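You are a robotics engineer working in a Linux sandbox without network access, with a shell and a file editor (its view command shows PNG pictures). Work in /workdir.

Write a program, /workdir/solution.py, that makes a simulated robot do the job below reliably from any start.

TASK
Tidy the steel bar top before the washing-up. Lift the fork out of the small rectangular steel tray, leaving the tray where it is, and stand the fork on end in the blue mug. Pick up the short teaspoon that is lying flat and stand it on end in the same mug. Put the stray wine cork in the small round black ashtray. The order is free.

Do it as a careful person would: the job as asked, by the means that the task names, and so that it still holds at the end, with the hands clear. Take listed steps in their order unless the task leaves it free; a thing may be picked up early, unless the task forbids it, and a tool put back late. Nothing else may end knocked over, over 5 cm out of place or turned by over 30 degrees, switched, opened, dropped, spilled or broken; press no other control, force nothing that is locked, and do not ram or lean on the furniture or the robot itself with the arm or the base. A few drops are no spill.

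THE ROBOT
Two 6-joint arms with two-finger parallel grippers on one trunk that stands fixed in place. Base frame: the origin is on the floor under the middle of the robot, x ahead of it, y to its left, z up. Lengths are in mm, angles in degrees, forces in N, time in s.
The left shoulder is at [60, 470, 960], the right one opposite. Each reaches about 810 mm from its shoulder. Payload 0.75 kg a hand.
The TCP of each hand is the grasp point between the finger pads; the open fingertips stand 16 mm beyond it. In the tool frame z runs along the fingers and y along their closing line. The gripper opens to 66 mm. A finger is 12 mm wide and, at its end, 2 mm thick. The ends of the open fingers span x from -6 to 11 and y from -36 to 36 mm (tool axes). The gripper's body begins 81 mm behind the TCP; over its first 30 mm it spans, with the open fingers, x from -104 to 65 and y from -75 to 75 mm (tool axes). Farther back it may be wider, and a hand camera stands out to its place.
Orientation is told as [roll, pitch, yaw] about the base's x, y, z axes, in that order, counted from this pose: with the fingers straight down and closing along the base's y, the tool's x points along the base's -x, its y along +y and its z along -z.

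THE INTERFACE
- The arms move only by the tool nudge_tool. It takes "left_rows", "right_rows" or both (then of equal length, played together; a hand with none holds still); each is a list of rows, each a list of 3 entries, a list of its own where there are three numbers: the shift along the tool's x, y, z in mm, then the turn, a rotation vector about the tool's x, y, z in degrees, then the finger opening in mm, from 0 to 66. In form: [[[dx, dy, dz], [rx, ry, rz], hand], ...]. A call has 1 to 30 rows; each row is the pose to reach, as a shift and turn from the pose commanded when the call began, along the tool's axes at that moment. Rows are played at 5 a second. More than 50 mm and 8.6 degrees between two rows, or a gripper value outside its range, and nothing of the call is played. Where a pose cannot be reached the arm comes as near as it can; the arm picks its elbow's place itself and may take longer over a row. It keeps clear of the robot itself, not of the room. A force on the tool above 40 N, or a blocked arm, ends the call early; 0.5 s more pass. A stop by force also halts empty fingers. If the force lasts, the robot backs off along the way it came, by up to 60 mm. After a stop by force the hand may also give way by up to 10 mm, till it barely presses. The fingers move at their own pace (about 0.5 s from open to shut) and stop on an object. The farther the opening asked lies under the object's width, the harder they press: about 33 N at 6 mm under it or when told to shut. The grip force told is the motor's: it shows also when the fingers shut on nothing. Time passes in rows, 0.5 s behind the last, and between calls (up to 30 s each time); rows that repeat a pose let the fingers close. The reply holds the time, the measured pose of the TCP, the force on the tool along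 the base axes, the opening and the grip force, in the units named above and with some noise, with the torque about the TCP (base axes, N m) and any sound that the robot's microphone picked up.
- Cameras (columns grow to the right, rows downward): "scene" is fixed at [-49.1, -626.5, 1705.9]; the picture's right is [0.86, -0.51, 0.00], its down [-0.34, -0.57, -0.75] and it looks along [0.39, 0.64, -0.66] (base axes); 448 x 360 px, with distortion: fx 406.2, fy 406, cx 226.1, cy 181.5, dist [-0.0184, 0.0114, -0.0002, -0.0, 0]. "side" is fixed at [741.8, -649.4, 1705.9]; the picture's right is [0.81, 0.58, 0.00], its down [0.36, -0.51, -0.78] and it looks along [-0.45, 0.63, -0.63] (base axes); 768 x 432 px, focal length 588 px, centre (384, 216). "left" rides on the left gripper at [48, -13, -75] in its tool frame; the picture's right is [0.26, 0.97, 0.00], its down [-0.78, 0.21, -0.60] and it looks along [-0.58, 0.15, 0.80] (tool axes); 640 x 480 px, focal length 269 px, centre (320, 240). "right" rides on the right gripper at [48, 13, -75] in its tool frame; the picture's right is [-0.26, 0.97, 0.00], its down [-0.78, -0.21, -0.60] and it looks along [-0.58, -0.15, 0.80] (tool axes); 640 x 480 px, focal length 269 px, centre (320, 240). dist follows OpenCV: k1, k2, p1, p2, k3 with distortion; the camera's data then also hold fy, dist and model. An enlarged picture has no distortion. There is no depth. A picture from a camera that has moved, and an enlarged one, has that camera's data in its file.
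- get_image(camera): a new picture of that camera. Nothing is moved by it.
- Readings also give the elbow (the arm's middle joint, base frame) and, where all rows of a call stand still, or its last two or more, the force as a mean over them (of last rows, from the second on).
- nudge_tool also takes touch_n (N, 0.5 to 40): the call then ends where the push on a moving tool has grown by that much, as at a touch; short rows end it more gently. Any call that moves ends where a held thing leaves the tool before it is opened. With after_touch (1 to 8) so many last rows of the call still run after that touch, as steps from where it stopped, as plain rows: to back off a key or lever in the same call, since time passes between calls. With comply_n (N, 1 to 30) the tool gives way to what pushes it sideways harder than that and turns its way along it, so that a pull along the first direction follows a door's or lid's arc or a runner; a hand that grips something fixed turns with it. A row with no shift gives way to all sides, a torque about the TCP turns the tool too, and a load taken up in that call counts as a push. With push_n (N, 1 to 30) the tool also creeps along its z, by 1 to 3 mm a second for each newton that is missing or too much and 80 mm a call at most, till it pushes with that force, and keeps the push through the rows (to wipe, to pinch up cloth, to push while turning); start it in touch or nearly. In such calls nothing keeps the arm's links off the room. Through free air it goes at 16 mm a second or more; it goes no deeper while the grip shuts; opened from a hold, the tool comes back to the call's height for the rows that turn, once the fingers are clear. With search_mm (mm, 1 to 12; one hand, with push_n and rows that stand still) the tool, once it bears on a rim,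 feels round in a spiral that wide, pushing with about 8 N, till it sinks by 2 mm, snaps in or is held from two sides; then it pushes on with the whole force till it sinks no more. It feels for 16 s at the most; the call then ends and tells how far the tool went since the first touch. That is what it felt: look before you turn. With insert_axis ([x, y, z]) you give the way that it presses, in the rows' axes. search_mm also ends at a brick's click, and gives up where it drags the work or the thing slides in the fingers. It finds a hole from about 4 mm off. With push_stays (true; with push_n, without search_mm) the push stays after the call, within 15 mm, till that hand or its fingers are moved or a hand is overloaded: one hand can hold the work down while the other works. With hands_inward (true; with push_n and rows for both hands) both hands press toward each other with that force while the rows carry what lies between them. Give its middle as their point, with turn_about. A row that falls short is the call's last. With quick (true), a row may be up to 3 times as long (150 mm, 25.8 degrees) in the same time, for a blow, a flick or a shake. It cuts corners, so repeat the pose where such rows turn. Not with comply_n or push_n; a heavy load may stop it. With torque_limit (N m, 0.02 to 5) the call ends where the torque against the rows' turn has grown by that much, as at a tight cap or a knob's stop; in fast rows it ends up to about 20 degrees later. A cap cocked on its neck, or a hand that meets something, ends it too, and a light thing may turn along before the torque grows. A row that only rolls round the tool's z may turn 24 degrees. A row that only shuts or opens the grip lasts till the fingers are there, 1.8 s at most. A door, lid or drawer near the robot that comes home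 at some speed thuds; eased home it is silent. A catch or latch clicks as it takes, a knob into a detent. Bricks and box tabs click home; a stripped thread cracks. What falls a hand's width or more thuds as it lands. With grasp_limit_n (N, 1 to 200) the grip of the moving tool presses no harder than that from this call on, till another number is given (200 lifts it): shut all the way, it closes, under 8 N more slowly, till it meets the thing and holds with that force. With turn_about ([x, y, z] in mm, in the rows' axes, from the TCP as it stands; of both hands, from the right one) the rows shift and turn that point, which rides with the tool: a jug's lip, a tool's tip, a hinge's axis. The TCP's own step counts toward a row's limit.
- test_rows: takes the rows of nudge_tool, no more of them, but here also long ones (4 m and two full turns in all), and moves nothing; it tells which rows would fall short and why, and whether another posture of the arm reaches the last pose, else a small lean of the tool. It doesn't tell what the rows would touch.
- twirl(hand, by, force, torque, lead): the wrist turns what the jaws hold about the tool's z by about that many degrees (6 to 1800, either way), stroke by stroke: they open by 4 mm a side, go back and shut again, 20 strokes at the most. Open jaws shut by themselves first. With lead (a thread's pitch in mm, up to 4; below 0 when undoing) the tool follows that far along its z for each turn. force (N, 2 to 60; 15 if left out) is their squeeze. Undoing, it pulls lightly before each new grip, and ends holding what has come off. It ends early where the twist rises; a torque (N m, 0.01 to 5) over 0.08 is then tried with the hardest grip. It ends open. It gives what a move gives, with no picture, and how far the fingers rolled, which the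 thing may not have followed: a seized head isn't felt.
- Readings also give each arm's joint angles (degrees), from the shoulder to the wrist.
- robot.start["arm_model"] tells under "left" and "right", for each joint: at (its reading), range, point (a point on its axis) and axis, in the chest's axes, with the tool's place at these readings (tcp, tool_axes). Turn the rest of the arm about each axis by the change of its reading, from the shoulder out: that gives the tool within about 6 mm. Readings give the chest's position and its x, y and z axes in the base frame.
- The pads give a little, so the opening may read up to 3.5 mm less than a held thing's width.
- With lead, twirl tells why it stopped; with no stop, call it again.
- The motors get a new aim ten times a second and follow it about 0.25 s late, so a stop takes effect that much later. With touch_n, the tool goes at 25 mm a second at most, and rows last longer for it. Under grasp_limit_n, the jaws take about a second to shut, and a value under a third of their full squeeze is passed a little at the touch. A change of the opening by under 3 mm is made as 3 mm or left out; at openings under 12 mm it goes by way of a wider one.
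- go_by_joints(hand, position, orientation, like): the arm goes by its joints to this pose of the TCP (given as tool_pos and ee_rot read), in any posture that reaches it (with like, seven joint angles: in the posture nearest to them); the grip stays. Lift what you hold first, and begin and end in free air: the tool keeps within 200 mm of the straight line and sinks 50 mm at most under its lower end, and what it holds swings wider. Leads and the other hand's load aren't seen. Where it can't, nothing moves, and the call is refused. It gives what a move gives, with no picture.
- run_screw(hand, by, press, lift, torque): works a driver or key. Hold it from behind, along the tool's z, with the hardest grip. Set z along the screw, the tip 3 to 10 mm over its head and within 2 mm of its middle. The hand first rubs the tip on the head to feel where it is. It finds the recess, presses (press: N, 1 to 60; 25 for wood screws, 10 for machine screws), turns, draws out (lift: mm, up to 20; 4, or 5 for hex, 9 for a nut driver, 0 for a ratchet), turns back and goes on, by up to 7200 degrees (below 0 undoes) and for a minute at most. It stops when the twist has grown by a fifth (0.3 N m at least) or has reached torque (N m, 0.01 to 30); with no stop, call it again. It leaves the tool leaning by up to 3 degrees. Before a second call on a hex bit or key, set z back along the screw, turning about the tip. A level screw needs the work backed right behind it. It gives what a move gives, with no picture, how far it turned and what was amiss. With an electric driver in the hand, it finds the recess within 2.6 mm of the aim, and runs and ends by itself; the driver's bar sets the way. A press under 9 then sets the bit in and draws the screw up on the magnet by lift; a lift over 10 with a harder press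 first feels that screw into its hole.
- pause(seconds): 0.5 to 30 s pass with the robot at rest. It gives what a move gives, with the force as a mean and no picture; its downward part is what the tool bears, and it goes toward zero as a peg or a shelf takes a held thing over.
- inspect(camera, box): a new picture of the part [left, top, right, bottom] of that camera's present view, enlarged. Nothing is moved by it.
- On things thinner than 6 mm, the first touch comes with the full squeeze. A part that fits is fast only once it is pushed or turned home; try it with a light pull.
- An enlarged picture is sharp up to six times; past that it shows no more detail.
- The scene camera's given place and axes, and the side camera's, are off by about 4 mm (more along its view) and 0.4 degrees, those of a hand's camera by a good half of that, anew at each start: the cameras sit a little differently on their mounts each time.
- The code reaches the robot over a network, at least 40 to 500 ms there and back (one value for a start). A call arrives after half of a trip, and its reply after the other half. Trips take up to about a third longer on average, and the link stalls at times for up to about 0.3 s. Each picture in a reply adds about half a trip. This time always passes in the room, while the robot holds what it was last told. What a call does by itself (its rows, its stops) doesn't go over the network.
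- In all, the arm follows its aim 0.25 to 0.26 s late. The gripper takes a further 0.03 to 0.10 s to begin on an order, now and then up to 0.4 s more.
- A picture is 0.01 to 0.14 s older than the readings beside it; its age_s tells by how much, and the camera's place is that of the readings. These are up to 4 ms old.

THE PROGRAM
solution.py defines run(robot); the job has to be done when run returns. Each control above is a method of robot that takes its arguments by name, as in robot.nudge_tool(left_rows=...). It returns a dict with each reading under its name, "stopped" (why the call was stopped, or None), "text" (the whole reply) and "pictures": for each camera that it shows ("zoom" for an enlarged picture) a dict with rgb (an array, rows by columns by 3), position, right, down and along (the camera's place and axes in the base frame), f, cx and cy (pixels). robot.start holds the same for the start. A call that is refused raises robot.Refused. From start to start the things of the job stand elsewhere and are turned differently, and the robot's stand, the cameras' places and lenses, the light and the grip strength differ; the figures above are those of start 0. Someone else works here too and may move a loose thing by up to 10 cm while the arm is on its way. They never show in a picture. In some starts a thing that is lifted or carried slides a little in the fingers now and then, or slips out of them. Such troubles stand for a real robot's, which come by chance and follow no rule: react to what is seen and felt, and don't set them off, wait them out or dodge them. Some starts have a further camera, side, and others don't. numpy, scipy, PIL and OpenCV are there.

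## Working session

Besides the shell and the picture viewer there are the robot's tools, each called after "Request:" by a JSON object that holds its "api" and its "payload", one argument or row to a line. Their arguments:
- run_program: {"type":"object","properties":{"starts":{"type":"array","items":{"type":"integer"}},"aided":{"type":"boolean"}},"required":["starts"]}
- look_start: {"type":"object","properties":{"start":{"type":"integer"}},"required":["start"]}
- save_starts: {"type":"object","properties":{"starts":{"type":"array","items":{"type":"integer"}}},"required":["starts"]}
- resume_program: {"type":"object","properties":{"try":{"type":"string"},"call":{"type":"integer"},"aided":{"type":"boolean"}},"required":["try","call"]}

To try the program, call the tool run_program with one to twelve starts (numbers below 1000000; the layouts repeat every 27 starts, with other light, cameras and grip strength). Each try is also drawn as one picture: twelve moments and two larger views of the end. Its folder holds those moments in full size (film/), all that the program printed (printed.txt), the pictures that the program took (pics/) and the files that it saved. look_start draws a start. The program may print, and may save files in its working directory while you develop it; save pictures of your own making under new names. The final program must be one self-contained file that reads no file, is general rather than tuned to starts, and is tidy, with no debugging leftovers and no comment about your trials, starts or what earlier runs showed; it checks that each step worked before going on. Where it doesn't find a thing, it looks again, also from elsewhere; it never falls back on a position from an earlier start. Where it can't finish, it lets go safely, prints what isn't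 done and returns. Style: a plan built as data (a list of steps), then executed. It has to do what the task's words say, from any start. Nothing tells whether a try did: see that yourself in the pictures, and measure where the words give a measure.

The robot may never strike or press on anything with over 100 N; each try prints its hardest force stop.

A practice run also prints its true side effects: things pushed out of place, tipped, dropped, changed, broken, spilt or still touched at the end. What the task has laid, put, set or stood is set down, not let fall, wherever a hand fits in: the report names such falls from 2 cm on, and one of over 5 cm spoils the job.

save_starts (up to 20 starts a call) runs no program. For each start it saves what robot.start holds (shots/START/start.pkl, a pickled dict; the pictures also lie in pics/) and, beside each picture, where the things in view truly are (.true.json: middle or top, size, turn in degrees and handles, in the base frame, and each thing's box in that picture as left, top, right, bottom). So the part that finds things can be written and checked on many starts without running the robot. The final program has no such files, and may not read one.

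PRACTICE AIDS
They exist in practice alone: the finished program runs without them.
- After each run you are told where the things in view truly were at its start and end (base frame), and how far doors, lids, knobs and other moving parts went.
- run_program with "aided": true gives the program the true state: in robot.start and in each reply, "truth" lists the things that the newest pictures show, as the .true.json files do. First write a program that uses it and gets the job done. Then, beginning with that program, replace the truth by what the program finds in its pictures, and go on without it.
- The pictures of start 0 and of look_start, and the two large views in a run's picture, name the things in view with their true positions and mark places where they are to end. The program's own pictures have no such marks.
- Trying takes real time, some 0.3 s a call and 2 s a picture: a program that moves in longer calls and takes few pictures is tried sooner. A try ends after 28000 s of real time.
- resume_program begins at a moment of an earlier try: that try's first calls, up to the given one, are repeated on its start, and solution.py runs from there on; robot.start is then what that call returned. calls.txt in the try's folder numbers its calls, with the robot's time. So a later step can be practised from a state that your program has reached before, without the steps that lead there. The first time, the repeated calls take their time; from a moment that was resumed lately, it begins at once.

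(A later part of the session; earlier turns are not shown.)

```bash
cd /workdir; cat src/i_job.py
```

```text
# ---------------------------------------------------------------------------- looking

HALVES = (((-150, 280), (-130, 280)), ((-150, 250), (180, 600)))
SURVEY = {"right": (((-130, 130), (-90, 90)), ((-100, 260), (70, 250))),
          "left": (((-140, 60), (340, 580)), ((-140, 80), (130, 370)))}
NEARBY = 110     # how far from its last place a thing is sought


def lattice(area):
    return grid(*(np.linspace(*span, 5) for span in area), [TOP]).T


class Workplace:
    """The robot at the bar, with what it knows of where the things are."""

    def __init__(self, robot):
        self.robot = robot
        self.calibration = Calibration()
        self.arms = {hand: Arm(robot, hand, self.calibration) for hand in HANDS}
        self.whole = robot.start["pictures"]
        self.fixed = [camera for camera in self.whole if camera not in HANDS]
        self.things = {}        # the poses of the things that are not in a hand
        self.stowed = set()     # the pieces that have been let go in their vessels
        self.vain = []          # the places from which a camera has looked in vain

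    def other(self, arm):
        return next(other for other in self.arms.values() if other is not arm)

    def others(self, *names):
        return {name: pose for name, pose in self.things.items() if name not in names}

    def balls(self, name):
        return carry(self.things[name], SHAPES[name].balls())

    def space(self, arm):
        load = arm.load and carry(arm.load.pose, SHAPES[arm.load.name].balls())
        margin = 25 if self.calibration.fits[arm.hand] < 2 else 0
        return Space(arm, self.things, arm.gap, self.other(arm).balls(), load, margin)

    def go(self, arm, joints):
        for _ in range(3):
            if travel(arm.joints, joints) < 2:
                return
            if arm.follow(self.space(arm).route(arm.joints, joints), 0.8 if arm.load else 1):
                return
        raise Setback(f"the {arm.hand} arm does not keep to its way")

    def rest(self):
        for arm in self.arms.values():
            self.go(arm, REST)

    def view(self, camera, picture):
        arm = self.arms.get(camera)
        pose = self.calibration.camera_pose(camera, told_pose(picture), arm and arm.readings)
        view = make_view(picture, pose, np.vstack([other.balls() for other in self.arms.values() if other is not arm]))
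        return without_fingers(view, camera, arm.gap) if arm else view

    def learn(self, camera, picture):
        arm = self.arms.get(camera)
        blockers = blockers_of(self.things) if self.calibration.fits["bar"] else NOWHERE
        return self.calibration.learn(self.view(camera, picture), camera, told_pose(picture),
                                      arm and arm.readings, blockers)

    def snap(self, arm):
        return self.learn(arm.hand, self.robot.get_image(camera=arm.hand)["pictures"][arm.hand])

    def zoom(self, camera, points):
        """An enlarged picture from a fixed camera that takes in the points."""
        whole = self.view(camera, self.whole[camera])
        size, pixels = np.array(whole.free.shape[::-1]), whole.pixels(points)
        half = np.clip((np.ptp(pixels, axis=0) / size).max() / 2, 0.1, 0.5) * size
        middle = np.clip((pixels.min(0) + pixels.max(0)) / 2, half, size - half)
        box = np.round([*middle - half, *middle + half]).astype(int).tolist()
        return self.robot.inspect(camera=camera, box=box)["pictures"]["zoom"]

    def overview(self):
        return [self.learn(camera, self.zoom(camera, lattice(area))) for camera in self.fixed for area in HALVES]

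    def glance(self, arm, name):
        """Views of a thing and its surroundings, from a hand's camera and from the fixed ones."""
        surroundings = lattice(self.things[name][:2, 3, None] + [-130, 130])
        points = np.vstack([surroundings, self.balls(name)[:, :3] + [0, 0, 100]])
        return [self.snap(arm)] + [self.view(camera, self.zoom(camera, points)) for camera in self.fixed]

    def face(self, arm, points, distances, ignored, near=None):
        """Brings a hand's camera to a place from which it sees the points, not far from some joints."""
        tools, space = viewpoints(arm.hand, points.mean(0), distances), self.space(arm)
        which, joints, cost = replace(space, margin=space.margin + ROOMY).strokes(tools.poses[:, None], on_top=False)
        if not len(which):
            raise Setback(f"the {arm.hand} hand finds no place to look from")
        cameras = tools.poses[which] @ hand_camera(arm.hand)
        views = replace(self.view(arm.hand, self.whole[arm.hand]), pose=cameras)
        seen = views.sees(points, blockers_of(self.others(*ignored))).mean(1)
        cost += tools.cost[which] + 100 * (1 - seen) + travel(arm.joints if near is None else near, joints[:, 0]) / 6
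        for eye in self.vain:
            cost += np.maximum(130 - norm(cameras[:, :3, 3] - eye, axis=1), 0) / 3
        self.go(arm, joints[cost.argmin(), 0])

    def spot(self, name, views, area):
        """Notes where the views show a thing within an area; tells whether they do."""
        others = self.others(name, *self.stowed)
        pose, before = detect(name, views, area, others), self.things.get(name)
        if pose is None:
            return False
        if name == "mug":
            unmoved = before is not None and norm((pose - before)[:2, 3]) < 20
            pose = pose @ turn(Z, heading(before) - heading(pose)) if unmoved else turned_to_handle(pose, views, others)
        self.things[name] = pose
        return True

    def follow_up(self, name, views):
        return self.spot(name, views, around(self.things[name], NEARBY))

    def look_at(self, arm, name, near=None):
        """Takes a close look at a thing, and forgets its place if it is not about there."""
        self.face(arm, self.balls(name)[:, :3], (210, 270), [name], near)
        if not self.follow_up(name, self.glance(arm, name)):
            del self.things[name]
            raise Setback(f"the {name} is not where it was")

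    def look_round(self):
        """Views of the whole top from every camera."""
        views = []
        for hand, areas in SURVEY.items():
            arm = self.arms[hand]
            self.go(self.other(arm), REST)
            for area in areas:
                self.face(arm, lattice(area), (310, 380), set(self.things) - {"mug"})
                views.append(self.snap(arm))
        self.rest()
        return views + self.overview()

    def survey(self):
        """Finds all the things anew, looking from other places too if one is missing; gives the views."""
        held = {arm.load.name for arm in self.arms.values() if arm.load}
        missing, views = [name for name in SHAPES if name not in self.stowed | held], []
        for _ in range(2):
            fresh = self.look_round()
            views += fresh
            self.things = self.others(*missing)
            missing = [name for name in missing if not self.spot(name, views, STEEL)]
            if not missing:
                break
            self.vain += [view.pose[:3, 3] for view in fresh]
        return views

    def find_bar(self):
        """Takes pictures until the ribs in several of them agree on where the bar stands."""
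        looks = [self.overview] + [partial(self.snap, arm) for arm in self.arms.values()]
        for order in permutations(looks):
            self.calibration.reset()
            for look in order:
                look()
            if self.calibration.fits["bar"] > 1:
                self.spot("mug", self.overview(), STEEL)
                return
        raise Setback("the pictures do not show where the bar stands")


# ---------------------------------------------------------------------------- handling

DETOUR = 45.0       # the cost of laying a piece down on its way, to take a better grip
LAYING_RISE = 45.0
EMPTY = 0.6         # the most that the opening reads with nothing between the fingers
SNAGGED = 15.0      # a piece that stops so far above its goal has caught on something
SIDESTEPS = ((7, 0), (6, 12), (12, 0), (6, -12))    # away from a handle in the vessel, and across it


@dataclass(frozen=True)
class Errand:
    piece: str
    vessel: str
    resting: Callable    # gives the poses that the piece may be left in
    settling: Callable   # and those that it may come to by itself
    rise: float          # from how high it is lowered
    usual: Pinch
    makeshifts: tuple    # pinches that only serve to bring it out of an awkward place


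class Courier:
    """Takes one piece to its vessel. Its actions raise a Setback unless they see or feel that they have worked."""

    def __init__(self, place, errand):
        self.place, self.errand = place, errand
        self.piece, self.vessel, self.pinch = errand.piece, errand.vessel, errand.usual
        self.arm = self.grip = self.origin = self.goal = None
        self.above = None       # the tool pose from which the hand has gone down, while it is down
        self.detour = False     # whether the piece goes onto the top instead of into its vessel
        self.in_doubt = False   # whether the piece needs a second look before the fingers feel for it
        self.snags = 0          # how often it has caught on its way into the vessel
        self.shunned = NOWHERE  # the places that the hand's camera was bound for when a placing failed
        self.setbacks = 0       # after every third one, all things are sought anew
        self.confirmed = False

    def lying(self):
        return self.piece in set(self.place.things) - self.place.stowed

    def holding(self):
        return bool(self.arm and self.arm.load)

    def out_of_hand(self):
        return not self.lying() and not self.holding()

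    def lost(self):
        return self.vessel not in self.place.things or not (self.piece in self.place.things or self.holding())

    def finished(self):
        return self.confirmed

    def inside(self):
        things = self.place.things
        return {self.piece, self.vessel} <= set(things) and norm((things[self.piece] - things[self.vessel])[:2, 3]) < 20

    def gripping(self):
        return self.holding() and self.arm.gap > EMPTY

    def feel(self):
        if not self.gripping():
            raise Setback(f"the fingers no longer hold the {self.piece}")

    def space(self, arm, gap):
        return Space(arm, self.place.others(self.piece, *self.place.stowed), gap, NOWHERE)

    def takings(self, arm, pinch, tools):
        return self.space(arm, pinch.opening).takings(tools)

    def placings(self, arm, pinch, goals, grip):
        shunned = np.vstack([self.shunned, *map(self.place.balls, self.place.stowed)])
        return self.space(arm, pinch.parting).placings(*goals, grip, shunned)

    def sidestep(self):
        """A shift that keeps the piece off another one in its vessel; it is a new one after each snag."""
        for other in ERRANDS:
            if other.vessel == self.vessel and other.piece in self.place.stowed:
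                axes = turn(Z, heading(self.place.things[other.piece]))[:2, :2]
                return shift(*axes @ SIDESTEPS[self.snags % len(SIDESTEPS)])
        return shift()

    def goals(self, detour):
        """Where the piece may be put, and from how high it is lowered there."""
        place = self.place
        if not detour:
            resting, vessel = self.errand.resting(self.piece, self.vessel), place.things[self.vessel]
            return replace(resting, poses=self.sidestep() @ vessel @ resting.poses), self.errand.rise
        poses = free_places(self.piece, place.others(self.piece))
        onward = np.full(len(poses), 300.0)
        if self.vessel in place.things:
            pinch = self.errand.usual
            grips = pinch.grasps(self.piece)
            for arm, k in product(place.arms.values(), np.argsort(grips.cost)[:30]):
                placing = self.placings(arm, pinch, self.goals(False), grips.poses[k])[2]
                if len(placing):
                    which, _, taking = self.takings(arm, pinch, poses @ grips.poses[k])
                    np.minimum.at(onward, which, grips.cost[k] + taking + placing.min())
        if self.holding():
            poses, onward = np.vstack([poses, [self.origin]]), np.r_[onward, 400]
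        return Options(poses, DETOUR + onward), LAYING_RISE

    def choose(self):
        """Picks the arm and the grip that suit both the taking and the placing; gives the joints above the piece."""
        usual, least, best = self.errand.usual, np.inf, None
        for pinch, detour in [(usual, False), *product((usual, *self.errand.makeshifts), [True])]:
            if best and (least < DETOUR + 25 or pinch is not usual):
                break
            grips, goals = pinch.grasps(self.piece), self.goals(detour)
            for arm in self.place.arms.values():
                which, joints, cost = self.takings(arm, pinch, self.place.things[self.piece] @ grips.poses)
                cost += grips.cost[which] + 5 * (arm is not self.arm)
                for k in np.argsort(cost):
                    if cost[k] + goals[0].cost.min(initial=np.inf) >= least:
                        break
                    _, ends, placing = self.placings(arm, pinch, goals, grips.poses[which[k]])
                    total = cost[k] + (placing + travel(joints[k, 0], ends[:, 0]) / 10).min(initial=np.inf)
                    if total < least:
                        least, best = total, (arm, pinch, grips.poses[which[k]], detour, joints[k, 0])
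        if best is None:
            del self.place.things[self.piece]
            raise Setback(f"no hand gets a grip on the {self.piece}")
        self.arm, self.pinch, self.grip, self.detour, above = best
        self.place.go(self.place.other(self.arm), REST)
        return above

    def hover(self):
        """Goes above the best goal for the grip that the hand has."""
        arm = self.arm
        for detour in (self.detour, True):
            goals = self.goals(detour)
            which, joints, cost = self.placings(arm, self.pinch, goals, self.grip)
            if len(which):
                k = (cost + travel(arm.joints, joints[:, 0]) / 10).argmin()
                self.detour, self.goal = detour, goals[0].poses[which[k]]
                self.place.go(arm, joints[k, 0])
                self.feel()
                return
        raise Setback(f"the {self.piece} cannot be put anywhere")

    def locate(self):
        self.place.survey()
        if self.vessel not in self.place.things:
            raise Setback(f"the {self.vessel} is not in sight")
        if self.inside():
            self.place.stowed.add(self.piece)

    def approach(self):
        place, name = self.place, self.piece
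        above = self.choose()
        place.look_at(self.arm, name, above)
        above = self.choose()
        place.go(self.arm, above)
        pose = detect_again(name, place.glance(self.arm, name), place.things[name], place.others(name))
        self.in_doubt = pose is None and not self.in_doubt
        if self.in_doubt:
            raise Setback(f"the {name} is not seen under the hand")
        if pose is not None:
            place.things[name] = pose

    def take(self):
        arm = self.arm
        tool = self.place.things[self.piece] @ self.grip
        self.above, arm.opening = arm.tool, self.pinch.opening
        arm.glide(tool @ shift(z=-25))
        arm.touch_down(shift(z=7) @ tool, 20)
        arm.grip(0)
        if not self.pinch.width[0] < arm.gap < self.pinch.width[1]:
            raise Setback(f"the fingers have not closed on the {self.piece}")
        self.origin, arm.load = self.place.things.pop(self.piece), Load(self.piece, inverse(self.grip))
        arm.glide(arm.tool @ shift(z=-HOVER))
        self.above = None
        self.feel()

    def bring(self):
        place = self.place
        self.hover()
        if self.detour:
            return
        expected = place.things[self.vessel]
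        if not place.follow_up(self.vessel, place.glance(self.arm, self.vessel)):
            place.look_at(self.arm, self.vessel)
        drift = (place.things[self.vessel] - expected)[:3, 3]
        if norm(drift) < 10:       # the load hides part of the vessel, so the earlier sight counts as much
            place.things[self.vessel] = shift(*drift / 2) @ expected
        self.hover()

    def lower(self):
        arm, place = self.arm, self.place
        self.above, level = arm.tool, (self.goal @ self.grip)[2, 3]
        midway = min((arm.height - level) / 2, 60)
        arm.glide(short_of(self.goal, midway) @ self.grip, 0.4)
        if arm.height < level + midway + SNAGGED:
            arm.touch_down(short_of(self.goal, 12) @ self.grip, 12.5)
        self.feel()
        if self.detour:
            return
        if arm.height > level + SNAGGED:
            self.snags += 1
            self.detour = self.snags % 2 == 0      # it may have slid in the fingers, so it is taken anew
            raise Setback(f"the {self.piece} has caught on something")
        expected = place.things[self.vessel]
        place.follow_up(self.vessel, place.glance(arm, self.vessel))
        if norm((place.things[self.vessel] - expected)[:2, 3]) > 18:
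            raise Setback(f"the {self.vessel} is no longer under the hand")

    def release(self):
        arm, place = self.arm, self.place
        arm.grip(self.pinch.parting)
        arm.load, place.things[self.piece] = None, self.goal
        if not self.detour:
            place.stowed.add(self.piece)
        tool = arm.tool
        for up, back in WITHDRAWAL:
            arm.glide(shift(z=up) @ tool @ shift(z=-back))
        self.above, arm.opening = None, OPEN

    def look_inside(self):
        """Looks into the vessel from up to three places; tells whether the piece is seen there."""
        place, piece, vessel = self.place, self.piece, self.vessel
        poses, earlier = self.errand.settling(piece, vessel), []
        ends = transform(place.things[vessel] @ poses[::97], SHAPES[piece].balls()[:1, :3])[:, 0]
        arm = self.arm or min(place.arms.values(), key=lambda arm: norm(arm.shoulder - ends[0]))
        for _ in range(3):
            place.face(arm, np.vstack([ends, place.balls(vessel)[:, :3]]), (250, 310), [vessel, *place.stowed])
            views = place.glance(arm, vessel)
            if place.follow_up(vessel, views):
                others = place.others(vessel, *place.stowed)
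                pose, seen = detect_inside(piece, earlier + views, place.things[vessel], poses, others)
                if seen or piece in place.stowed:
                    place.things[piece] = pose
                if seen:
                    return True
                earlier.append(views[0])
            place.vain.append(views[0].pose[:3, 3])
        return False

    def confirm(self):
        """The piece has to be seen in its vessel or, having been let go in there, to lie nowhere else on the top."""
        place = self.place
        if self.look_inside():
            place.stowed.add(self.piece)
        elif self.piece in place.stowed and place.spot(self.piece, place.survey(), STEEL) and not self.inside():
            place.stowed.remove(self.piece)
        self.confirmed = self.piece in place.stowed
        if not self.confirmed:
            raise Setback(f"the {self.piece} is not in the {self.vessel}")

    def recover(self):
        """After a setback: notes whether the piece is still held, and brings the hand back up."""
        arm = self.arm
        self.setbacks += 1
        if self.setbacks % 3 == 0 and self.lying():
            del self.place.things[self.piece]
        if arm is None:
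            return
        if not self.gripping():
            arm.load = None
            arm.grip(max(arm.gap, self.pinch.opening))
        elif self.goal is not None:
            camera = self.goal @ self.grip @ hand_camera(arm.hand)
            self.shunned = np.vstack([self.shunned, [*camera[:3, 3], 15]])
        if self.above is not None:
            above, self.above = self.above, None
            arm.glide(above)
        if not arm.load:
            arm.opening = OPEN

    def lay_aside(self):
        self.detour = True
        self.hover()
        self.lower()
        self.release()


# ---------------------------------------------------------------------------- the plan

TRIES = 20
THIN = (EMPTY, 14)
ERRANDS = (
    Errand("cork", "ashtray", lying_in, rolling_in, rise=45,
           usual=Pinch((0,), range(-20, 21, 10), (15, 26), opening=42, parting=31),
           makeshifts=(Pinch((0, -12, 12), range(-20, 21, 10), (15, 26), opening=34, parting=31),
                       Pinch((0,), range(-10, 11, 10), (36, 50), opening=58, parting=54, spin=90))),
    Errand("teaspoon", "mug", standing_in, leaning_in, rise=122,
           usual=Pinch((-36, -44, -30), range(-8, 9, 8), THIN, opening=30, parting=22),
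           makeshifts=(Pinch((-14, 4, -34, -54), range(-30, 31, 10), THIN, opening=22, parting=22),)),
    Errand("fork", "mug", standing_in, leaning_in, rise=140,
           usual=Pinch((-42, -30, -54), range(-8, 9, 8), THIN, opening=24, parting=22),
           makeshifts=(Pinch((-14, 10, -42, -70), range(-30, 31, 10), THIN, opening=22, parting=22),)),
)


def always():
    return True


@dataclass(frozen=True)
class Step:
    title: str
    actions: list                  # each with the condition under which it is due
    finished: Callable = always
    remedy: Callable = always      # applied after a setback, before the step begins again
    vital: bool = False            # whether nothing may follow if it fails


def make_plan(place):
    plan = [Step("find the bar", [(place.find_bar, always)], vital=True)]
    for errand in ERRANDS:
        courier = Courier(place, errand)
        actions = [(courier.locate, courier.lost),
                   (courier.approach, courier.lying),
                   (courier.take, courier.lying),
                   (courier.bring, courier.holding),
                   (courier.lower, courier.holding),
                   (courier.release, courier.holding),
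                   (courier.confirm, courier.out_of_hand)]
        plan += [Step(f"put the {errand.piece} in the {errand.vessel}", actions, courier.finished, courier.recover),
                 Step(f"let go of the {errand.piece}", [(courier.lay_aside, courier.holding)],
                      remedy=courier.recover, vital=True)]
    return plan + [Step("draw the hands clear", [(place.rest, always)])]


def attempt(action):
    try:
        action()
        return True
    except Setback as setback:
        print(f"Setback: {setback}")
        return False


def execute(step):
    """Goes through a step's actions until it is finished; tells whether it is."""
    for _ in range(TRIES):
        if not all(attempt(action) for action, due in step.actions if due()):
            attempt(step.remedy)
        elif step.finished():
            return True
    return False


def run(robot):
    plan, undone = make_plan(Workplace(robot)), []
    while plan:
        step = plan.pop(0)
        if not execute(step):
            undone.append(step)
            if step.vital:
                break
    for step in undone + plan:
        print(f"Not done: {step.title}")
```

```bash
cd /workdir; cat src/g_plan.py
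```

```text
# ---------------------------------------------------------------------------- planning

DOWN = turn(Y, 180)        # the tool with its fingers straight down
TIGHT, ROOMY = 4.0, 20.0   # clearance that is needed, and that is wanted
HOVER = 55.0
WITHDRAWAL = ((20, 6), (32, 42))     # up and back from where the fingers have let go
NOWHERE = np.zeros((1, 4))


@dataclass
class Options:
    """Poses to choose from, with what speaks against each."""
    poses: np.ndarray
    cost: np.ndarray


@dataclass
class Space:
    """What one arm has to keep clear of, with the finger opening and the load that it has."""
    arm: Arm
    things: dict
    gap: float
    other_arm: np.ndarray
    load: np.ndarray = None
    margin: float = 0.0

    def clearance(self, joints, on_top=False):
        """The least distance from anything; on_top lets the fingers touch the bar's top."""
        fingers, body = arm_balls(self.arm.hand, self.arm.shoulder, joints, self.gap)
        parts = [body, fingers]
        if self.load is not None:
            parts.append(carry(links(self.arm.shoulder, joints)[1], self.load))
        balls = np.concatenate(parts, -2).astype(np.float32)
        gaps = room_distance(balls[..., :3], self.things) - balls[..., 3]
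        raised = body if on_top else balls
        outer = np.concatenate([body, balls[..., body.shape[-2]::6, :]], -2)
        return np.minimum.reduce([gaps.min(-1), (raised[..., 2] - raised[..., 3]).min(-1) - TOP,
                                  least_gap(outer, self.other_arm) - ROOMY]) - self.margin

    def strain(self, joints):
        """The cost of a nearly straight elbow."""
        bend = joints[..., 2] - self.arm.least_bend
        return np.maximum(14 - bend, 0) ** 2 / 12 + np.maximum(-bend, 0) ** 2

    def strokes(self, tools, on_top=True):
        """Which series of tool poses the arm can follow, in either wrist posture: index, joints, cost."""
        joints = np.concatenate([solve(self.arm.shoulder, tools, flip) for flip in (1, -1)])
        step = np.nan_to_num(abs(np.diff(joints, axis=1)), nan=999).max((1, 2), initial=0)
        usable = np.flatnonzero((step < 25) & ~np.isnan(joints).any((1, 2)))
        joints = joints[usable]
        clearance = self.clearance(joints, on_top).min(1)
        cost = (np.maximum(ROOMY - clearance, 0) ** 2 / 8 + self.strain(joints).max(1)
                + np.maximum(18 - abs(joints[..., 4]).min(1), 0) ** 2 / 8)
        clear = clearance > TIGHT
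        return usable[clear] % len(tools), joints[clear], cost[clear]

    def takings(self, tools):
        """The ways to come down along the fingers to these tool poses."""
        return self.strokes(tools[:, None] @ shift(z=np.array([-HOVER, -HOVER / 2, 0])))

    def placings(self, goals, rise, grip, shunned):
        """The ways to lower a piece by this grip and to draw the fingers off; it costs to reach into shunned balls."""
        up, back = WITHDRAWAL[-1]
        tools = [short_of(goals.poses, height) @ grip for height in np.linspace(rise, 2, 4)]
        tools.append(shift(z=up) @ goals.poses @ grip @ shift(z=-back))
        which, joints, cost = self.strokes(np.stack(tools, 1))
        body = arm_balls(self.arm.hand, self.arm.shoulder, joints[:, -2], self.gap)[1]
        return which, joints, cost + goals.cost[which] + 2 * np.maximum(-least_gap(body, shunned), 0)

    def route(self, start, goal):
        """A curve of joints that keeps clear of everything, and any load low over the bar's top."""
        def curves(bends, count):
            t = np.linspace(0, 1, count)[:, None]
            bent = 6.75 * t * (1 - t) * np.hstack([1 - t, t]) @ bends.reshape(-1, 2, 6)
            return np.clip(start + t * (goal - start) + bent,
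                           np.minimum(JOINT_MIN, start), np.maximum(JOINT_MAX, start))

        def score(count, bends):
            joints = curves(bends, count)
            clearance = self.clearance(joints[:, 1:-1])
            cost = (travel(joints[:, 1:], joints[:, :-1]).sum(1) / 5 + self.strain(joints).mean(1)
                    + (np.maximum(1.5 * ROOMY - clearance, 0) ** 3).mean(1) / 100
                    + 5 * np.maximum(wanted - clearance, 0).max(1))
            if self.load is not None:
                middle = transform(links(self.arm.shoulder, joints)[1], self.load[:, :3]).mean(-2)
                astray = np.maximum(np.min(STEEL, 1) + 40 - middle[..., :2], 0).sum(-1)
                cost += (astray / 2 + (middle[..., 2] - TOP) / 5).mean(1)
            return -cost

        straight = curves(np.zeros(12), 80)[0]
        clearance = self.clearance(straight)
        wanted = min(ROOMY, clearance[0] - 1, clearance[-1] - 1)
        if (self.load is None or travel(start, goal) < 15) and clearance.min() > wanted:
            return straight
        for reach, count in ((8, 26), (12, 80), (30, 80)):
            spread = np.diag(np.tile(reach / np.sqrt(JOINT_WEIGHT), 2) ** 2)
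            joints = curves(climb(partial(score, count), np.zeros(12), spread, 14, 60)[1], 80)[0]
            if self.clearance(joints).min() > min(2 * TIGHT, wanted - 2):
                return joints
        raise Setback(f"the {self.arm.hand} arm has no free way")


def short_of(goal, height):
    """A piece's pose on its way down; a leaning one comes aslant, so that its head enters in the middle."""
    way = goal[..., :3, 0] * goal[..., 2:3, 0] + [0, 0, 1]
    return shift(*np.moveaxis(height * way / way[..., 2:], -1, 0)) @ goal


def viewpoints(hand, target, distances):
    """Tool poses that show a point in the free part of the hand's picture."""
    around, slant, spin, distance = grid(range(0, 360, 30), (6, 18, 30, 42, 52), range(0, 360, 30), distances)
    gaze = hand_camera(hand) @ turn(X, 24)
    sight = turn(Z, around) @ turn(Y, slant) @ turn(Z, spin) @ DOWN @ shift(z=-distance)
    return Options(shift(*target) @ sight @ inverse(gaze), (slant / 8) ** 2 + (distance - distances[0]) / 12)


@dataclass(frozen=True)
class Pinch:
    """A way to grip a lying piece."""
    places: tuple       # along it, the best one first
    leans: range        # of the fingers, towards their closing line
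    width: tuple        # the least and the most that the opening reads when it is taken well
    opening: float      # of the fingers, to take it
    parting: float      # and to let it go
    spin: float = 0     # of the closing line, from across the piece

    def grasps(self, name):
        """Tool poses in the piece's frame, with the fingertips on the top and both fingers deep enough."""
        x, tilt, lean, spin = grid(self.places, range(-48, 49, 8), self.leans, (self.spin, self.spin + 180))
        cost = (tilt / 12) ** 2 + 44 * (lean / max(self.leans)) ** 2 + abs(x - self.places[0]) / 2
        half_width, height = SHAPES[name].section(x)
        tool = shift(x, 0, height) @ turn(Z, spin) @ turn(X, lean) @ turn(Y, -tilt) @ DOWN
        lowest = FINGERTIP_HALF * abs(tool[:, 2, 0]) + (half_width + 4) * abs(tool[:, 2, 1])
        tool = tool @ shift(z=(height - lowest) / -tool[:, 2, 2] - FINGERTIP)
        deep = (self.opening / 2 + half_width) * abs(tool[:, 2, 1]) < height + 0.5
        return Options(tool[deep], cost[deep])


def standing_in(name, vessel):
    """Poses of a utensil standing head down, in the frame of its vessel; leaning back, it settles less upright."""
    piece = SHAPES[name]
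    spin, lean = grid(range(0, 360, 10), (-10, 0, 8, 16, 22))
    foot = shift(-piece.along[-1], 0, -piece.height[-1])
    middle = piece.section(piece.along[-1] - 90)[1] - piece.height[-1]
    back = 45 * np.tan(np.radians(lean)) - middle / 2
    poses = turn(Z, spin) @ shift(-back, 0, SHAPES[vessel].floor) @ turn(Y, lean) @ turn(Z, 180) @ turn(Y, 90) @ foot
    return Options(poses, ((lean - 10) / 5) ** 2 + 100 * (lean < 0))


def leaning_in(name, vessel):
    """Poses that a utensil may settle in against the rim of its vessel, in that one's frame."""
    dish, piece = SHAPES[vessel], SHAPES[name]
    place, swing, lean = grid(range(0, 360, 3), range(-45, 46, 15), range(16, 45, 4))
    within = (dish.height - dish.floor) / np.cos(np.radians(np.minimum(lean, 36)))
    rim = turn(Z, place) @ shift(dish.width / 2 - dish.wall - 2, 0, dish.height)
    return rim @ turn(Z, swing) @ turn(Y, lean + 90) @ shift(within - piece.along[-1], 0, -6)


def rolling_in(name, vessel):
    """Poses that a round piece may settle in on the floor of its vessel, in that one's frame."""
    x, y, spin = grid(range(-9, 10, 3), range(-15, 16, 3), range(0, 180, 10))
    return turn(Z, spin) @ shift(x, y, SHAPES[vessel].floor)


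def lying_in(name, vessel):
    """Poses of a round piece lying in the middle of its vessel, in that one's frame."""
    spin, roll = grid(range(0, 360, 15), range(-20, 21, 10))
    radius = SHAPES[name].height[0]
    poses = shift(z=SHAPES[vessel].floor + radius) @ turn(Z, spin) @ turn(X, roll) @ shift(z=-radius)
    return Options(poses, (roll / 5) ** 2)


def free_places(name, things):
    """Poses in which a piece can lie on the bar's top, well away from its edges and from everything."""
    x, y, spin = grid(range(-70, 140, 50), range(-20, 420, 50), range(0, 360, 30))
    poses = shift(x, y, TOP) @ turn(Z, spin)
    balls = carry(poses, SHAPES[name].balls())
    clear = (room_distance(balls[..., :3], things) - balls[..., 3]).min(1) > ROOMY
    return poses[clear & (balls[..., :2] > np.min(STEEL, 1) + ROOMY).all((1, 2))]
```

```bash
cd /workdir; cat src/a_head.py src/b_bar.py src/f_arm.py
```

```text
"""Tidy the bar top: the cork into the ashtray, the teaspoon and the fork on end into the mug.

All places are in the bar's frame: mm, with the base frame's axes and heights. Where the bar
stands, and how each arm differs from its readings, is measured from the ribs in the steel top.
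Poses are 4 x 4 matrices, and most functions take whole stacks of them.
"""
from dataclasses import dataclass, replace
from functools import partial
from itertools import permutations, product
from typing import Callable, NamedTuple

import cv2
import numpy as np
from scipy.fft import irfft2, rfft2
from scipy.ndimage import correlate1d, gaussian_filter1d
from scipy.optimize import least_squares
from scipy.spatial.distance import cdist
from scipy.spatial.transform import Rotation

HANDS = ("left", "right")
X, Y, Z = range(3)


class Setback(Exception):
    """A step did not work out and may be tried again."""


# ---------------------------------------------------------------------------- poses

def shift(x=0.0, y=0.0, z=0.0):
    x, y, z = np.broadcast_arrays(x, y, z)
    pose = np.tile(np.eye(4), x.shape + (1, 1))
    pose[..., :3, 3] = np.stack([x, y, z], -1)
    return pose


def turn(axis, degrees):
    angle = np.radians(degrees)
    i, j = (axis + 1) % 3, (axis + 2) % 3
    pose = np.tile(np.eye(4), np.shape(angle) + (1, 1))
    pose[..., i, i] = pose[..., j, j] = np.cos(angle)
    pose[..., j, i] = np.sin(angle)
    pose[..., i, j] = -np.sin(angle)
    return pose


def twist(vector):
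    """The pose that turns by a rotation vector (first three, degrees) and shifts by the rest."""
    vector = np.asarray(vector, float)
    pose = shift(*np.moveaxis(vector[..., 3:], -1, 0))
    pose[..., :3, :3] = Rotation.from_rotvec(vector[..., :3], degrees=True).as_matrix()
    return pose


def untwist(pose):
    return np.concatenate([Rotation.from_matrix(pose[..., :3, :3]).as_rotvec(degrees=True),
                           pose[..., :3, 3]], -1)


def transform(pose, points):
    return points @ np.swapaxes(pose[..., :3, :3], -1, -2) + pose[..., None, :3, 3]


def carry(pose, balls):
    """Moves balls (x, y, z, radius) by a pose."""
    centres = transform(pose, balls[:, :3])
    return np.concatenate([centres, np.broadcast_to(balls[:, 3:], centres.shape[:-1] + (1,))], -1)


def least_gap(balls, others):
    """The least distance of each set of balls from some other balls."""
    apart = (cdist(balls[..., :3].reshape(-1, 3), others[:, :3]) - others[:, 3]).min(1)
    return (apart.reshape(balls.shape[:-1]) - balls[..., 3]).min(-1)


def heading(pose):
    return np.degrees(np.arctan2(pose[..., 1, 0], pose[..., 0, 0]))


def grid(*values):
    """Every combination of the values, as one array for each argument."""
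    return np.array(list(product(*values)), float).T


inverse = np.linalg.inv
norm = np.linalg.norm


# ---------------------------------------------------------------------------- the bar

TOP = 920.0
STEEL = ((-140, 285), (-130, 800))      # x and y range of the flat top beside the sink
# Each fan of ribs: its centre, the radius where the ribs begin, and their outer ends.
RIB_FANS = (
    ((-127.9, 708.3), 100, (
        (-68.2, 187.2), (-23.0, 181.4), (28.9, 180.8), (78.7, 184.0), (79.7, 264.9),
        (76.2, 331.2), (78.8, 393.6), (76.4, 450.3), (84.2, 527.5), (79.7, 593.9),
        (77.0, 661.3), (81.0, 728.7), (77.9, 803.7), (73.9, 905.0), (41.2, 941.8))),
    ((59.3, -146.5), 82, (
        (248.8, -87.2), (249.8, -36.4), (248.3, 18.9), (249.1, 74.7), (242.8, 128.6),
        (202.5, 135.6), (158.8, 146.7), (109.5, 142.2), (59.5, 129.1), (9.4, 129.0),
        (-90.7, 124.4), (-137.9, 117.5), (-137.4, 57.1), (-136.5, 5.5), (-138.4, -46.1),
        (-140.4, -114.1))),
)
BAR_EDGES = (((-168, -500), (-168, 1000)), ((286, -500), (286, 250)), ((-100, -134), (200, -134)))
# The bar's equipment, as rods (end, end, radius): beer tower, sink tap, cups, bin and beer taps.
FITTINGS = [((155, 455, 1196), (155, 1100, 1196), 50), ((155, 670, TOP), (155, 670, 1196), 50),
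            ((267, -364, TOP), (267, -364, 1020), 60), ((267, -364, 1050), (120, -345, 1040), 35),
            ((105, 480, TOP), (105, 480, 1110), 35), ((195, 335, TOP), (195, 335, 1060), 87)]
for tap in (455, 565, 765):
    FITTINGS += [((50, tap, 1196), (225, tap, 1196), 27), ((50, tap, 1196), (50, tap, 1310), 18),
                 ((46, tap, 1196), (42, tap, 1110), 10)]
BACK_ZONES = ((300, -2000, 1110), (165, 440, 1170))    # kept out of: beyond this x and y, under this z


# ---------------------------------------------------------------------------- the things

def box_distance(*excess):
    """The signed distance from a box, given how far a point lies beyond its faces along each axis."""
    return np.sqrt(sum(np.maximum(e, 0) ** 2 for e in excess)) + np.minimum(np.maximum.reduce(excess), 0)


def rod_distance(points, start, end, radius):
    axis = np.subtract(end, start, dtype=np.float32)
    offset = points - np.float32(start)
    offset -= np.clip(offset @ axis / (axis @ axis), 0, 1)[..., None] * axis
    return np.sqrt(np.einsum("...i,...i", offset, offset)) - radius


def rod_balls(start, end, radius):
    count = 2 + int(norm(np.subtract(end, start)) / radius / 1.2)
    return np.linspace((*start, radius), (*end, radius), count)


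def circle(radius, z, count=48):
    angle = np.arange(count) * 2 * np.pi / count
    return np.c_[radius * np.cos(angle), radius * np.sin(angle), np.full(count, z)]


def sides(length, width, z):
    """The ends of a rectangle's four sides."""
    corners = np.array([(1, -1, 1), (1, 1, 1), (-1, 1, 1), (-1, -1, 1)]) * [length / 2, width / 2, z]
    return zip(corners, np.roll(corners, 1, 0))


@dataclass
class Dish:
    """An open thing with an upright wall; it is round unless it has a length."""
    width: float
    height: float
    wall: float
    floor: float
    length: float = None

    def inset(self, points):
        x, y = points[..., 0], points[..., 1]
        if self.length:
            return np.minimum(self.length / 2 - abs(x), self.width / 2 - abs(y))
        return self.width / 2 - np.hypot(x, y)

    def distance(self, points):
        return box_distance(abs(self.inset(points) - self.wall / 2) - self.wall / 2, points[..., 2] - self.height)

    def support(self, points):
        """The height at which it bears something laid over the points."""
        inset = self.inset(points)
        return np.select([inset > self.wall + 1, inset > -1], [self.floor, self.height])

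    def balls(self):
        if self.length:
            return np.vstack([rod_balls(*side, 13) for side in sides(self.length, self.width, 15)])
        return np.c_[circle((self.width - self.wall) / 2, self.height - 9, 20), np.full(20, 9)]


class Mug(Dish):
    BODY = (0, 0, 16), (0, 0, 78), 43
    HANDLE = (((45, 0, 75), (68, 0, 72), 9), ((68, 0, 72), (66, 0, 30), 9), ((66, 0, 30), (45, 0, 22), 9))

    def distance(self, points):
        return np.minimum.reduce([super().distance(points)] + [rod_distance(points, *rod) for rod in self.HANDLE])

    def balls(self):
        return np.vstack([rod_balls(*rod) for rod in (self.BODY, *self.HANDLE)])


@dataclass
class Piece:
    """A long thing as it lies: at each place along x, its half width and its middle's height."""
    along: tuple
    half_width: tuple
    height: tuple

    def section(self, x):
        return np.interp(x, self.along, self.half_width), np.interp(x, self.along, self.height)

    def line(self, start, end, step, side=0.0, margin=0.0):
        """Points along it, so many half widths and a margin off its middle."""
        x = np.arange(start, end + 1, step)
        half_width, height = self.section(x)
        return np.c_[x, side * (half_width + margin), height]

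    def distance(self, points):
        half_width, height = self.section(points[..., 0])
        return box_distance(abs(points[..., 0]) - self.along[-1], abs(points[..., 1]) - half_width,
                            abs(points[..., 2] - height) - np.minimum(half_width, height))

    def balls(self):
        middle = self.line(self.along[0] + 6, self.along[-1] - 4, 8)
        return np.c_[middle, self.section(middle[:, 0])[0] + 3]


SHAPES = {
    "mug": Mug(78, 95, 4, 6),
    "ashtray": Dish(78, 28, 6, 8),
    "tray": Dish(150, 25, 2, 4, length=200),
    "cork": Piece((-22, 22), (11, 11), (11, 11)),
    "fork": Piece((-97.5, -94, -80, -27, 10, 18, 30, 41, 50, 75, 97.5),
                  (1.5, 5, 5.4, 4, 2.5, 3.2, 8.5, 11.5, 12, 11.5, 10.5),
                  (2, 2, 3, 7, 11, 11, 7, 3, 2, 8, 20)),
    "teaspoon": Piece((-70, -68, -63, -20, 15, 24, 27, 33, 41, 48, 57, 64, 68, 70),
                      (1, 3.2, 4.3, 3.6, 2.2, 2.5, 6.5, 11.3, 13.8, 14.3, 12.5, 9, 5.2, 1),
                      (2, 2, 2.5, 7, 11, 12, 12, 11, 10, 10, 10, 10, 10, 10)),
}


def room_distance(points, things):
    """The distance of points from everything but the bar's top."""
    gaps = [rod_distance(points, *rod) for rod in FITTINGS]
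    gaps += [box_distance(x - points[..., 0], y - points[..., 1], points[..., 2] - z) for x, y, z in BACK_ZONES]
    gaps += [SHAPES[name].distance(transform(np.float32(inverse(pose)), points)) for name, pose in things.items()]
    return np.minimum.reduce(gaps)


def blockers_of(things):
    """Balls that fill the fittings and the things, which hide what lies behind them."""
    return np.vstack([rod_balls(*rod) for rod in FITTINGS]
                     + [carry(pose, SHAPES[name].balls()) for name, pose in things.items()])


def resting_poses(name, places, things):
    """The poses of a thing at places (x, y, heading); a piece lies on the floors and rims under it."""
    poses = shift(places[:, 0], places[:, 1], TOP) @ turn(Z, places[:, 2])
    shape = SHAPES[name]
    if not isinstance(shape, Piece):
        return poses
    middle = shape.line(shape.along[0] + 2, shape.along[-1] - 2, 3)
    points, needed = transform(poses, middle), np.zeros((len(poses), len(middle)))
    for dish in {"tray", "ashtray"} & set(things):
        support = SHAPES[dish].support(transform(inverse(things[dish]), points))
        needed = np.maximum(needed, support - middle[:, 2] + middle[:, 2].min())
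    pitches = np.array(sorted(range(-24, 25, 2), key=abs))
    lifts = (needed[:, None] + np.sin(np.radians(pitches))[:, None] * middle[:, 0]).max(2)
    return poses @ shift(z=lifts.min(1)) @ turn(Y, pitches[lifts.argmin(1)])


# ---------------------------------------------------------------------------- moving

REST = np.array([0.0, -25.0, 90.0, 0.0, 105.0, 0.0])
ROW_SHIFT, ROW_TURN, ROWS_PER_CALL = 36.0, 6.6, 28


class Load(NamedTuple):
    name: str
    pose: np.ndarray    # in the tool frame


class Arm:
    """Moves one arm along paths of true joints, with allowance for its errors, sag and play."""

    def __init__(self, robot, hand, calibration):
        self.robot, self.hand, self.calibration = robot, hand, calibration
        self.slack = np.zeros(6)    # where each joint stands within its play, from -1 to 1
        self.opening = OPEN
        self.load = None
        self.least_bend = 44.0      # with a straighter elbow, friction reads as a force on the tool
        self.note(robot.start)

    def note(self, reply):
        mirror = -1 if self.hand == "left" else 1
        self.readings = np.delete(reply[f"{self.hand}_joint angles"], 2) * [mirror, 1, 1, mirror, 1, mirror]
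        self.gap = reply[f"{self.hand}_finger_gap"]
        self.borne = reply[f"{self.hand}_contact_force"][2]

    @property
    def shoulder(self):
        return self.calibration.shoulder(self.hand)

    @property
    def joints(self):
        return self.readings + self.calibration.joint_errors(self.hand)

    @property
    def tool(self):
        return links(self.shoulder, self.joints)[1]

    @property
    def height(self):
        return self.tool[2, 3]

    def balls(self):
        fingers, body = arm_balls(self.hand, self.shoulder, self.joints, self.gap)
        upper_arm = np.linspace([*self.shoulder, 50], [*body[len(PALM) + 2, :3], 45], 6)
        return np.vstack([fingers.reshape(-1, 4, 4).mean(1) + [0, 0, 0, 17], body, upper_arm])

    def aim(self, joints):
        """The tool pose to command so that the joints come to rest as given."""
        sag, play = give(joints)
        return links(self.shoulder, joints - self.calibration.joint_errors(self.hand) - sag + play * self.slack)[1]

    def send(self, moves):
        """Plays poses that are given relative to the present command."""
        rows = [[move[3:], move[:3], float(self.opening)] for move in untwist(np.array(moves)).tolist()]
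        try:
            reply = self.robot.nudge_tool(**{f"{self.hand}_rows": rows})
        except self.robot.Refused as refusal:
            raise Setback(f"the {self.hand} arm refused a move: {refusal}") from refusal
        self.note(reply)
        if reply["stopped"]:
            self.slack = np.zeros(6)
            if "force" in reply["stopped"] and self.joints[2] < self.least_bend + 3:
                self.least_bend += 4
            raise Setback(f"the {self.hand} arm stopped: {reply['stopped']}")

    def play(self, steps):
        start, before, moves = inverse(self.aim(self.joints)), self.joints, []
        for joints in steps:
            self.slack = np.clip(self.slack + np.clip(3 * (joints - before) / give(joints)[1], -0.6, 0.6), -1, 1)
            moves.append(start @ self.aim(joints))
            before = joints
        self.send(moves)

    def follow(self, path, pace=1.0):
        """Goes along a dense path, easing in and out; tells whether the joints have kept to it."""
        steps = untwist(inverse(links(self.shoulder, path[:-1])[1]) @ links(self.shoulder, path[1:])[1])
        rows = np.maximum.reduce([norm(steps[:, 3:], axis=1) / ROW_SHIFT, norm(steps[:, :3], axis=1) / ROW_TURN,
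                                  abs(np.diff(path, axis=0)).max(1) / 10]) / pace
        rows = np.r_[0, rows.cumsum()]
        speeds = np.ones(int(rows[-1]) + 4)
        speeds[[0, -1]], speeds[[1, -2]] = 0.25, 0.65
        marks = speeds.cumsum() / speeds.sum() * rows[-1]
        steps = np.transpose([np.interp(marks, rows, joint) for joint in path.T])
        for part in np.array_split(steps, 1 + len(steps) // ROWS_PER_CALL):
            self.play([*part, part[-1]])
            if abs(self.joints - part[-1]).max() > 8:
                return False
        return True

    def glide(self, tool, pace=0.5):
        """Goes straight to a tool pose nearby."""
        start = self.tool
        poses = start @ twist(np.linspace(0, 1, 12)[:, None] * untwist(inverse(start) @ tool))
        path = solve(self.shoulder, poses, np.sign(self.joints[4]), spare=5)
        if np.isnan(path).any() or abs(np.diff(path, axis=0)).max() > 15 or not self.follow(path, pace):
            raise Setback(f"the {self.hand} arm cannot go straight there")

    def touch_down(self, tool, depth):
        """Goes to a pose and on down in small steps, by a depth or until it bears on something; then eases off."""
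        self.glide(tool, 0.4)
        lag = max(0, self.height - tool[2, 3] - 8)     # how far the command has gone on without the tool
        while self.height > tool[2, 3] - depth and lag < (3.5 if self.borne > 12 else 11):
            before = self.height
            self.send([shift(*-3 * self.tool[2, :3])] * 2)
            sunk = max(0, before - self.height)
            lag = 0 if sunk > 1.5 else lag + 3 - sunk
        if lag > 3.5:
            self.send([shift(*lag * self.tool[2, :3])] * 2)

    def grip(self, opening):
        self.opening = min(opening, OPEN)
        self.send([np.eye(4)] * 4)
```

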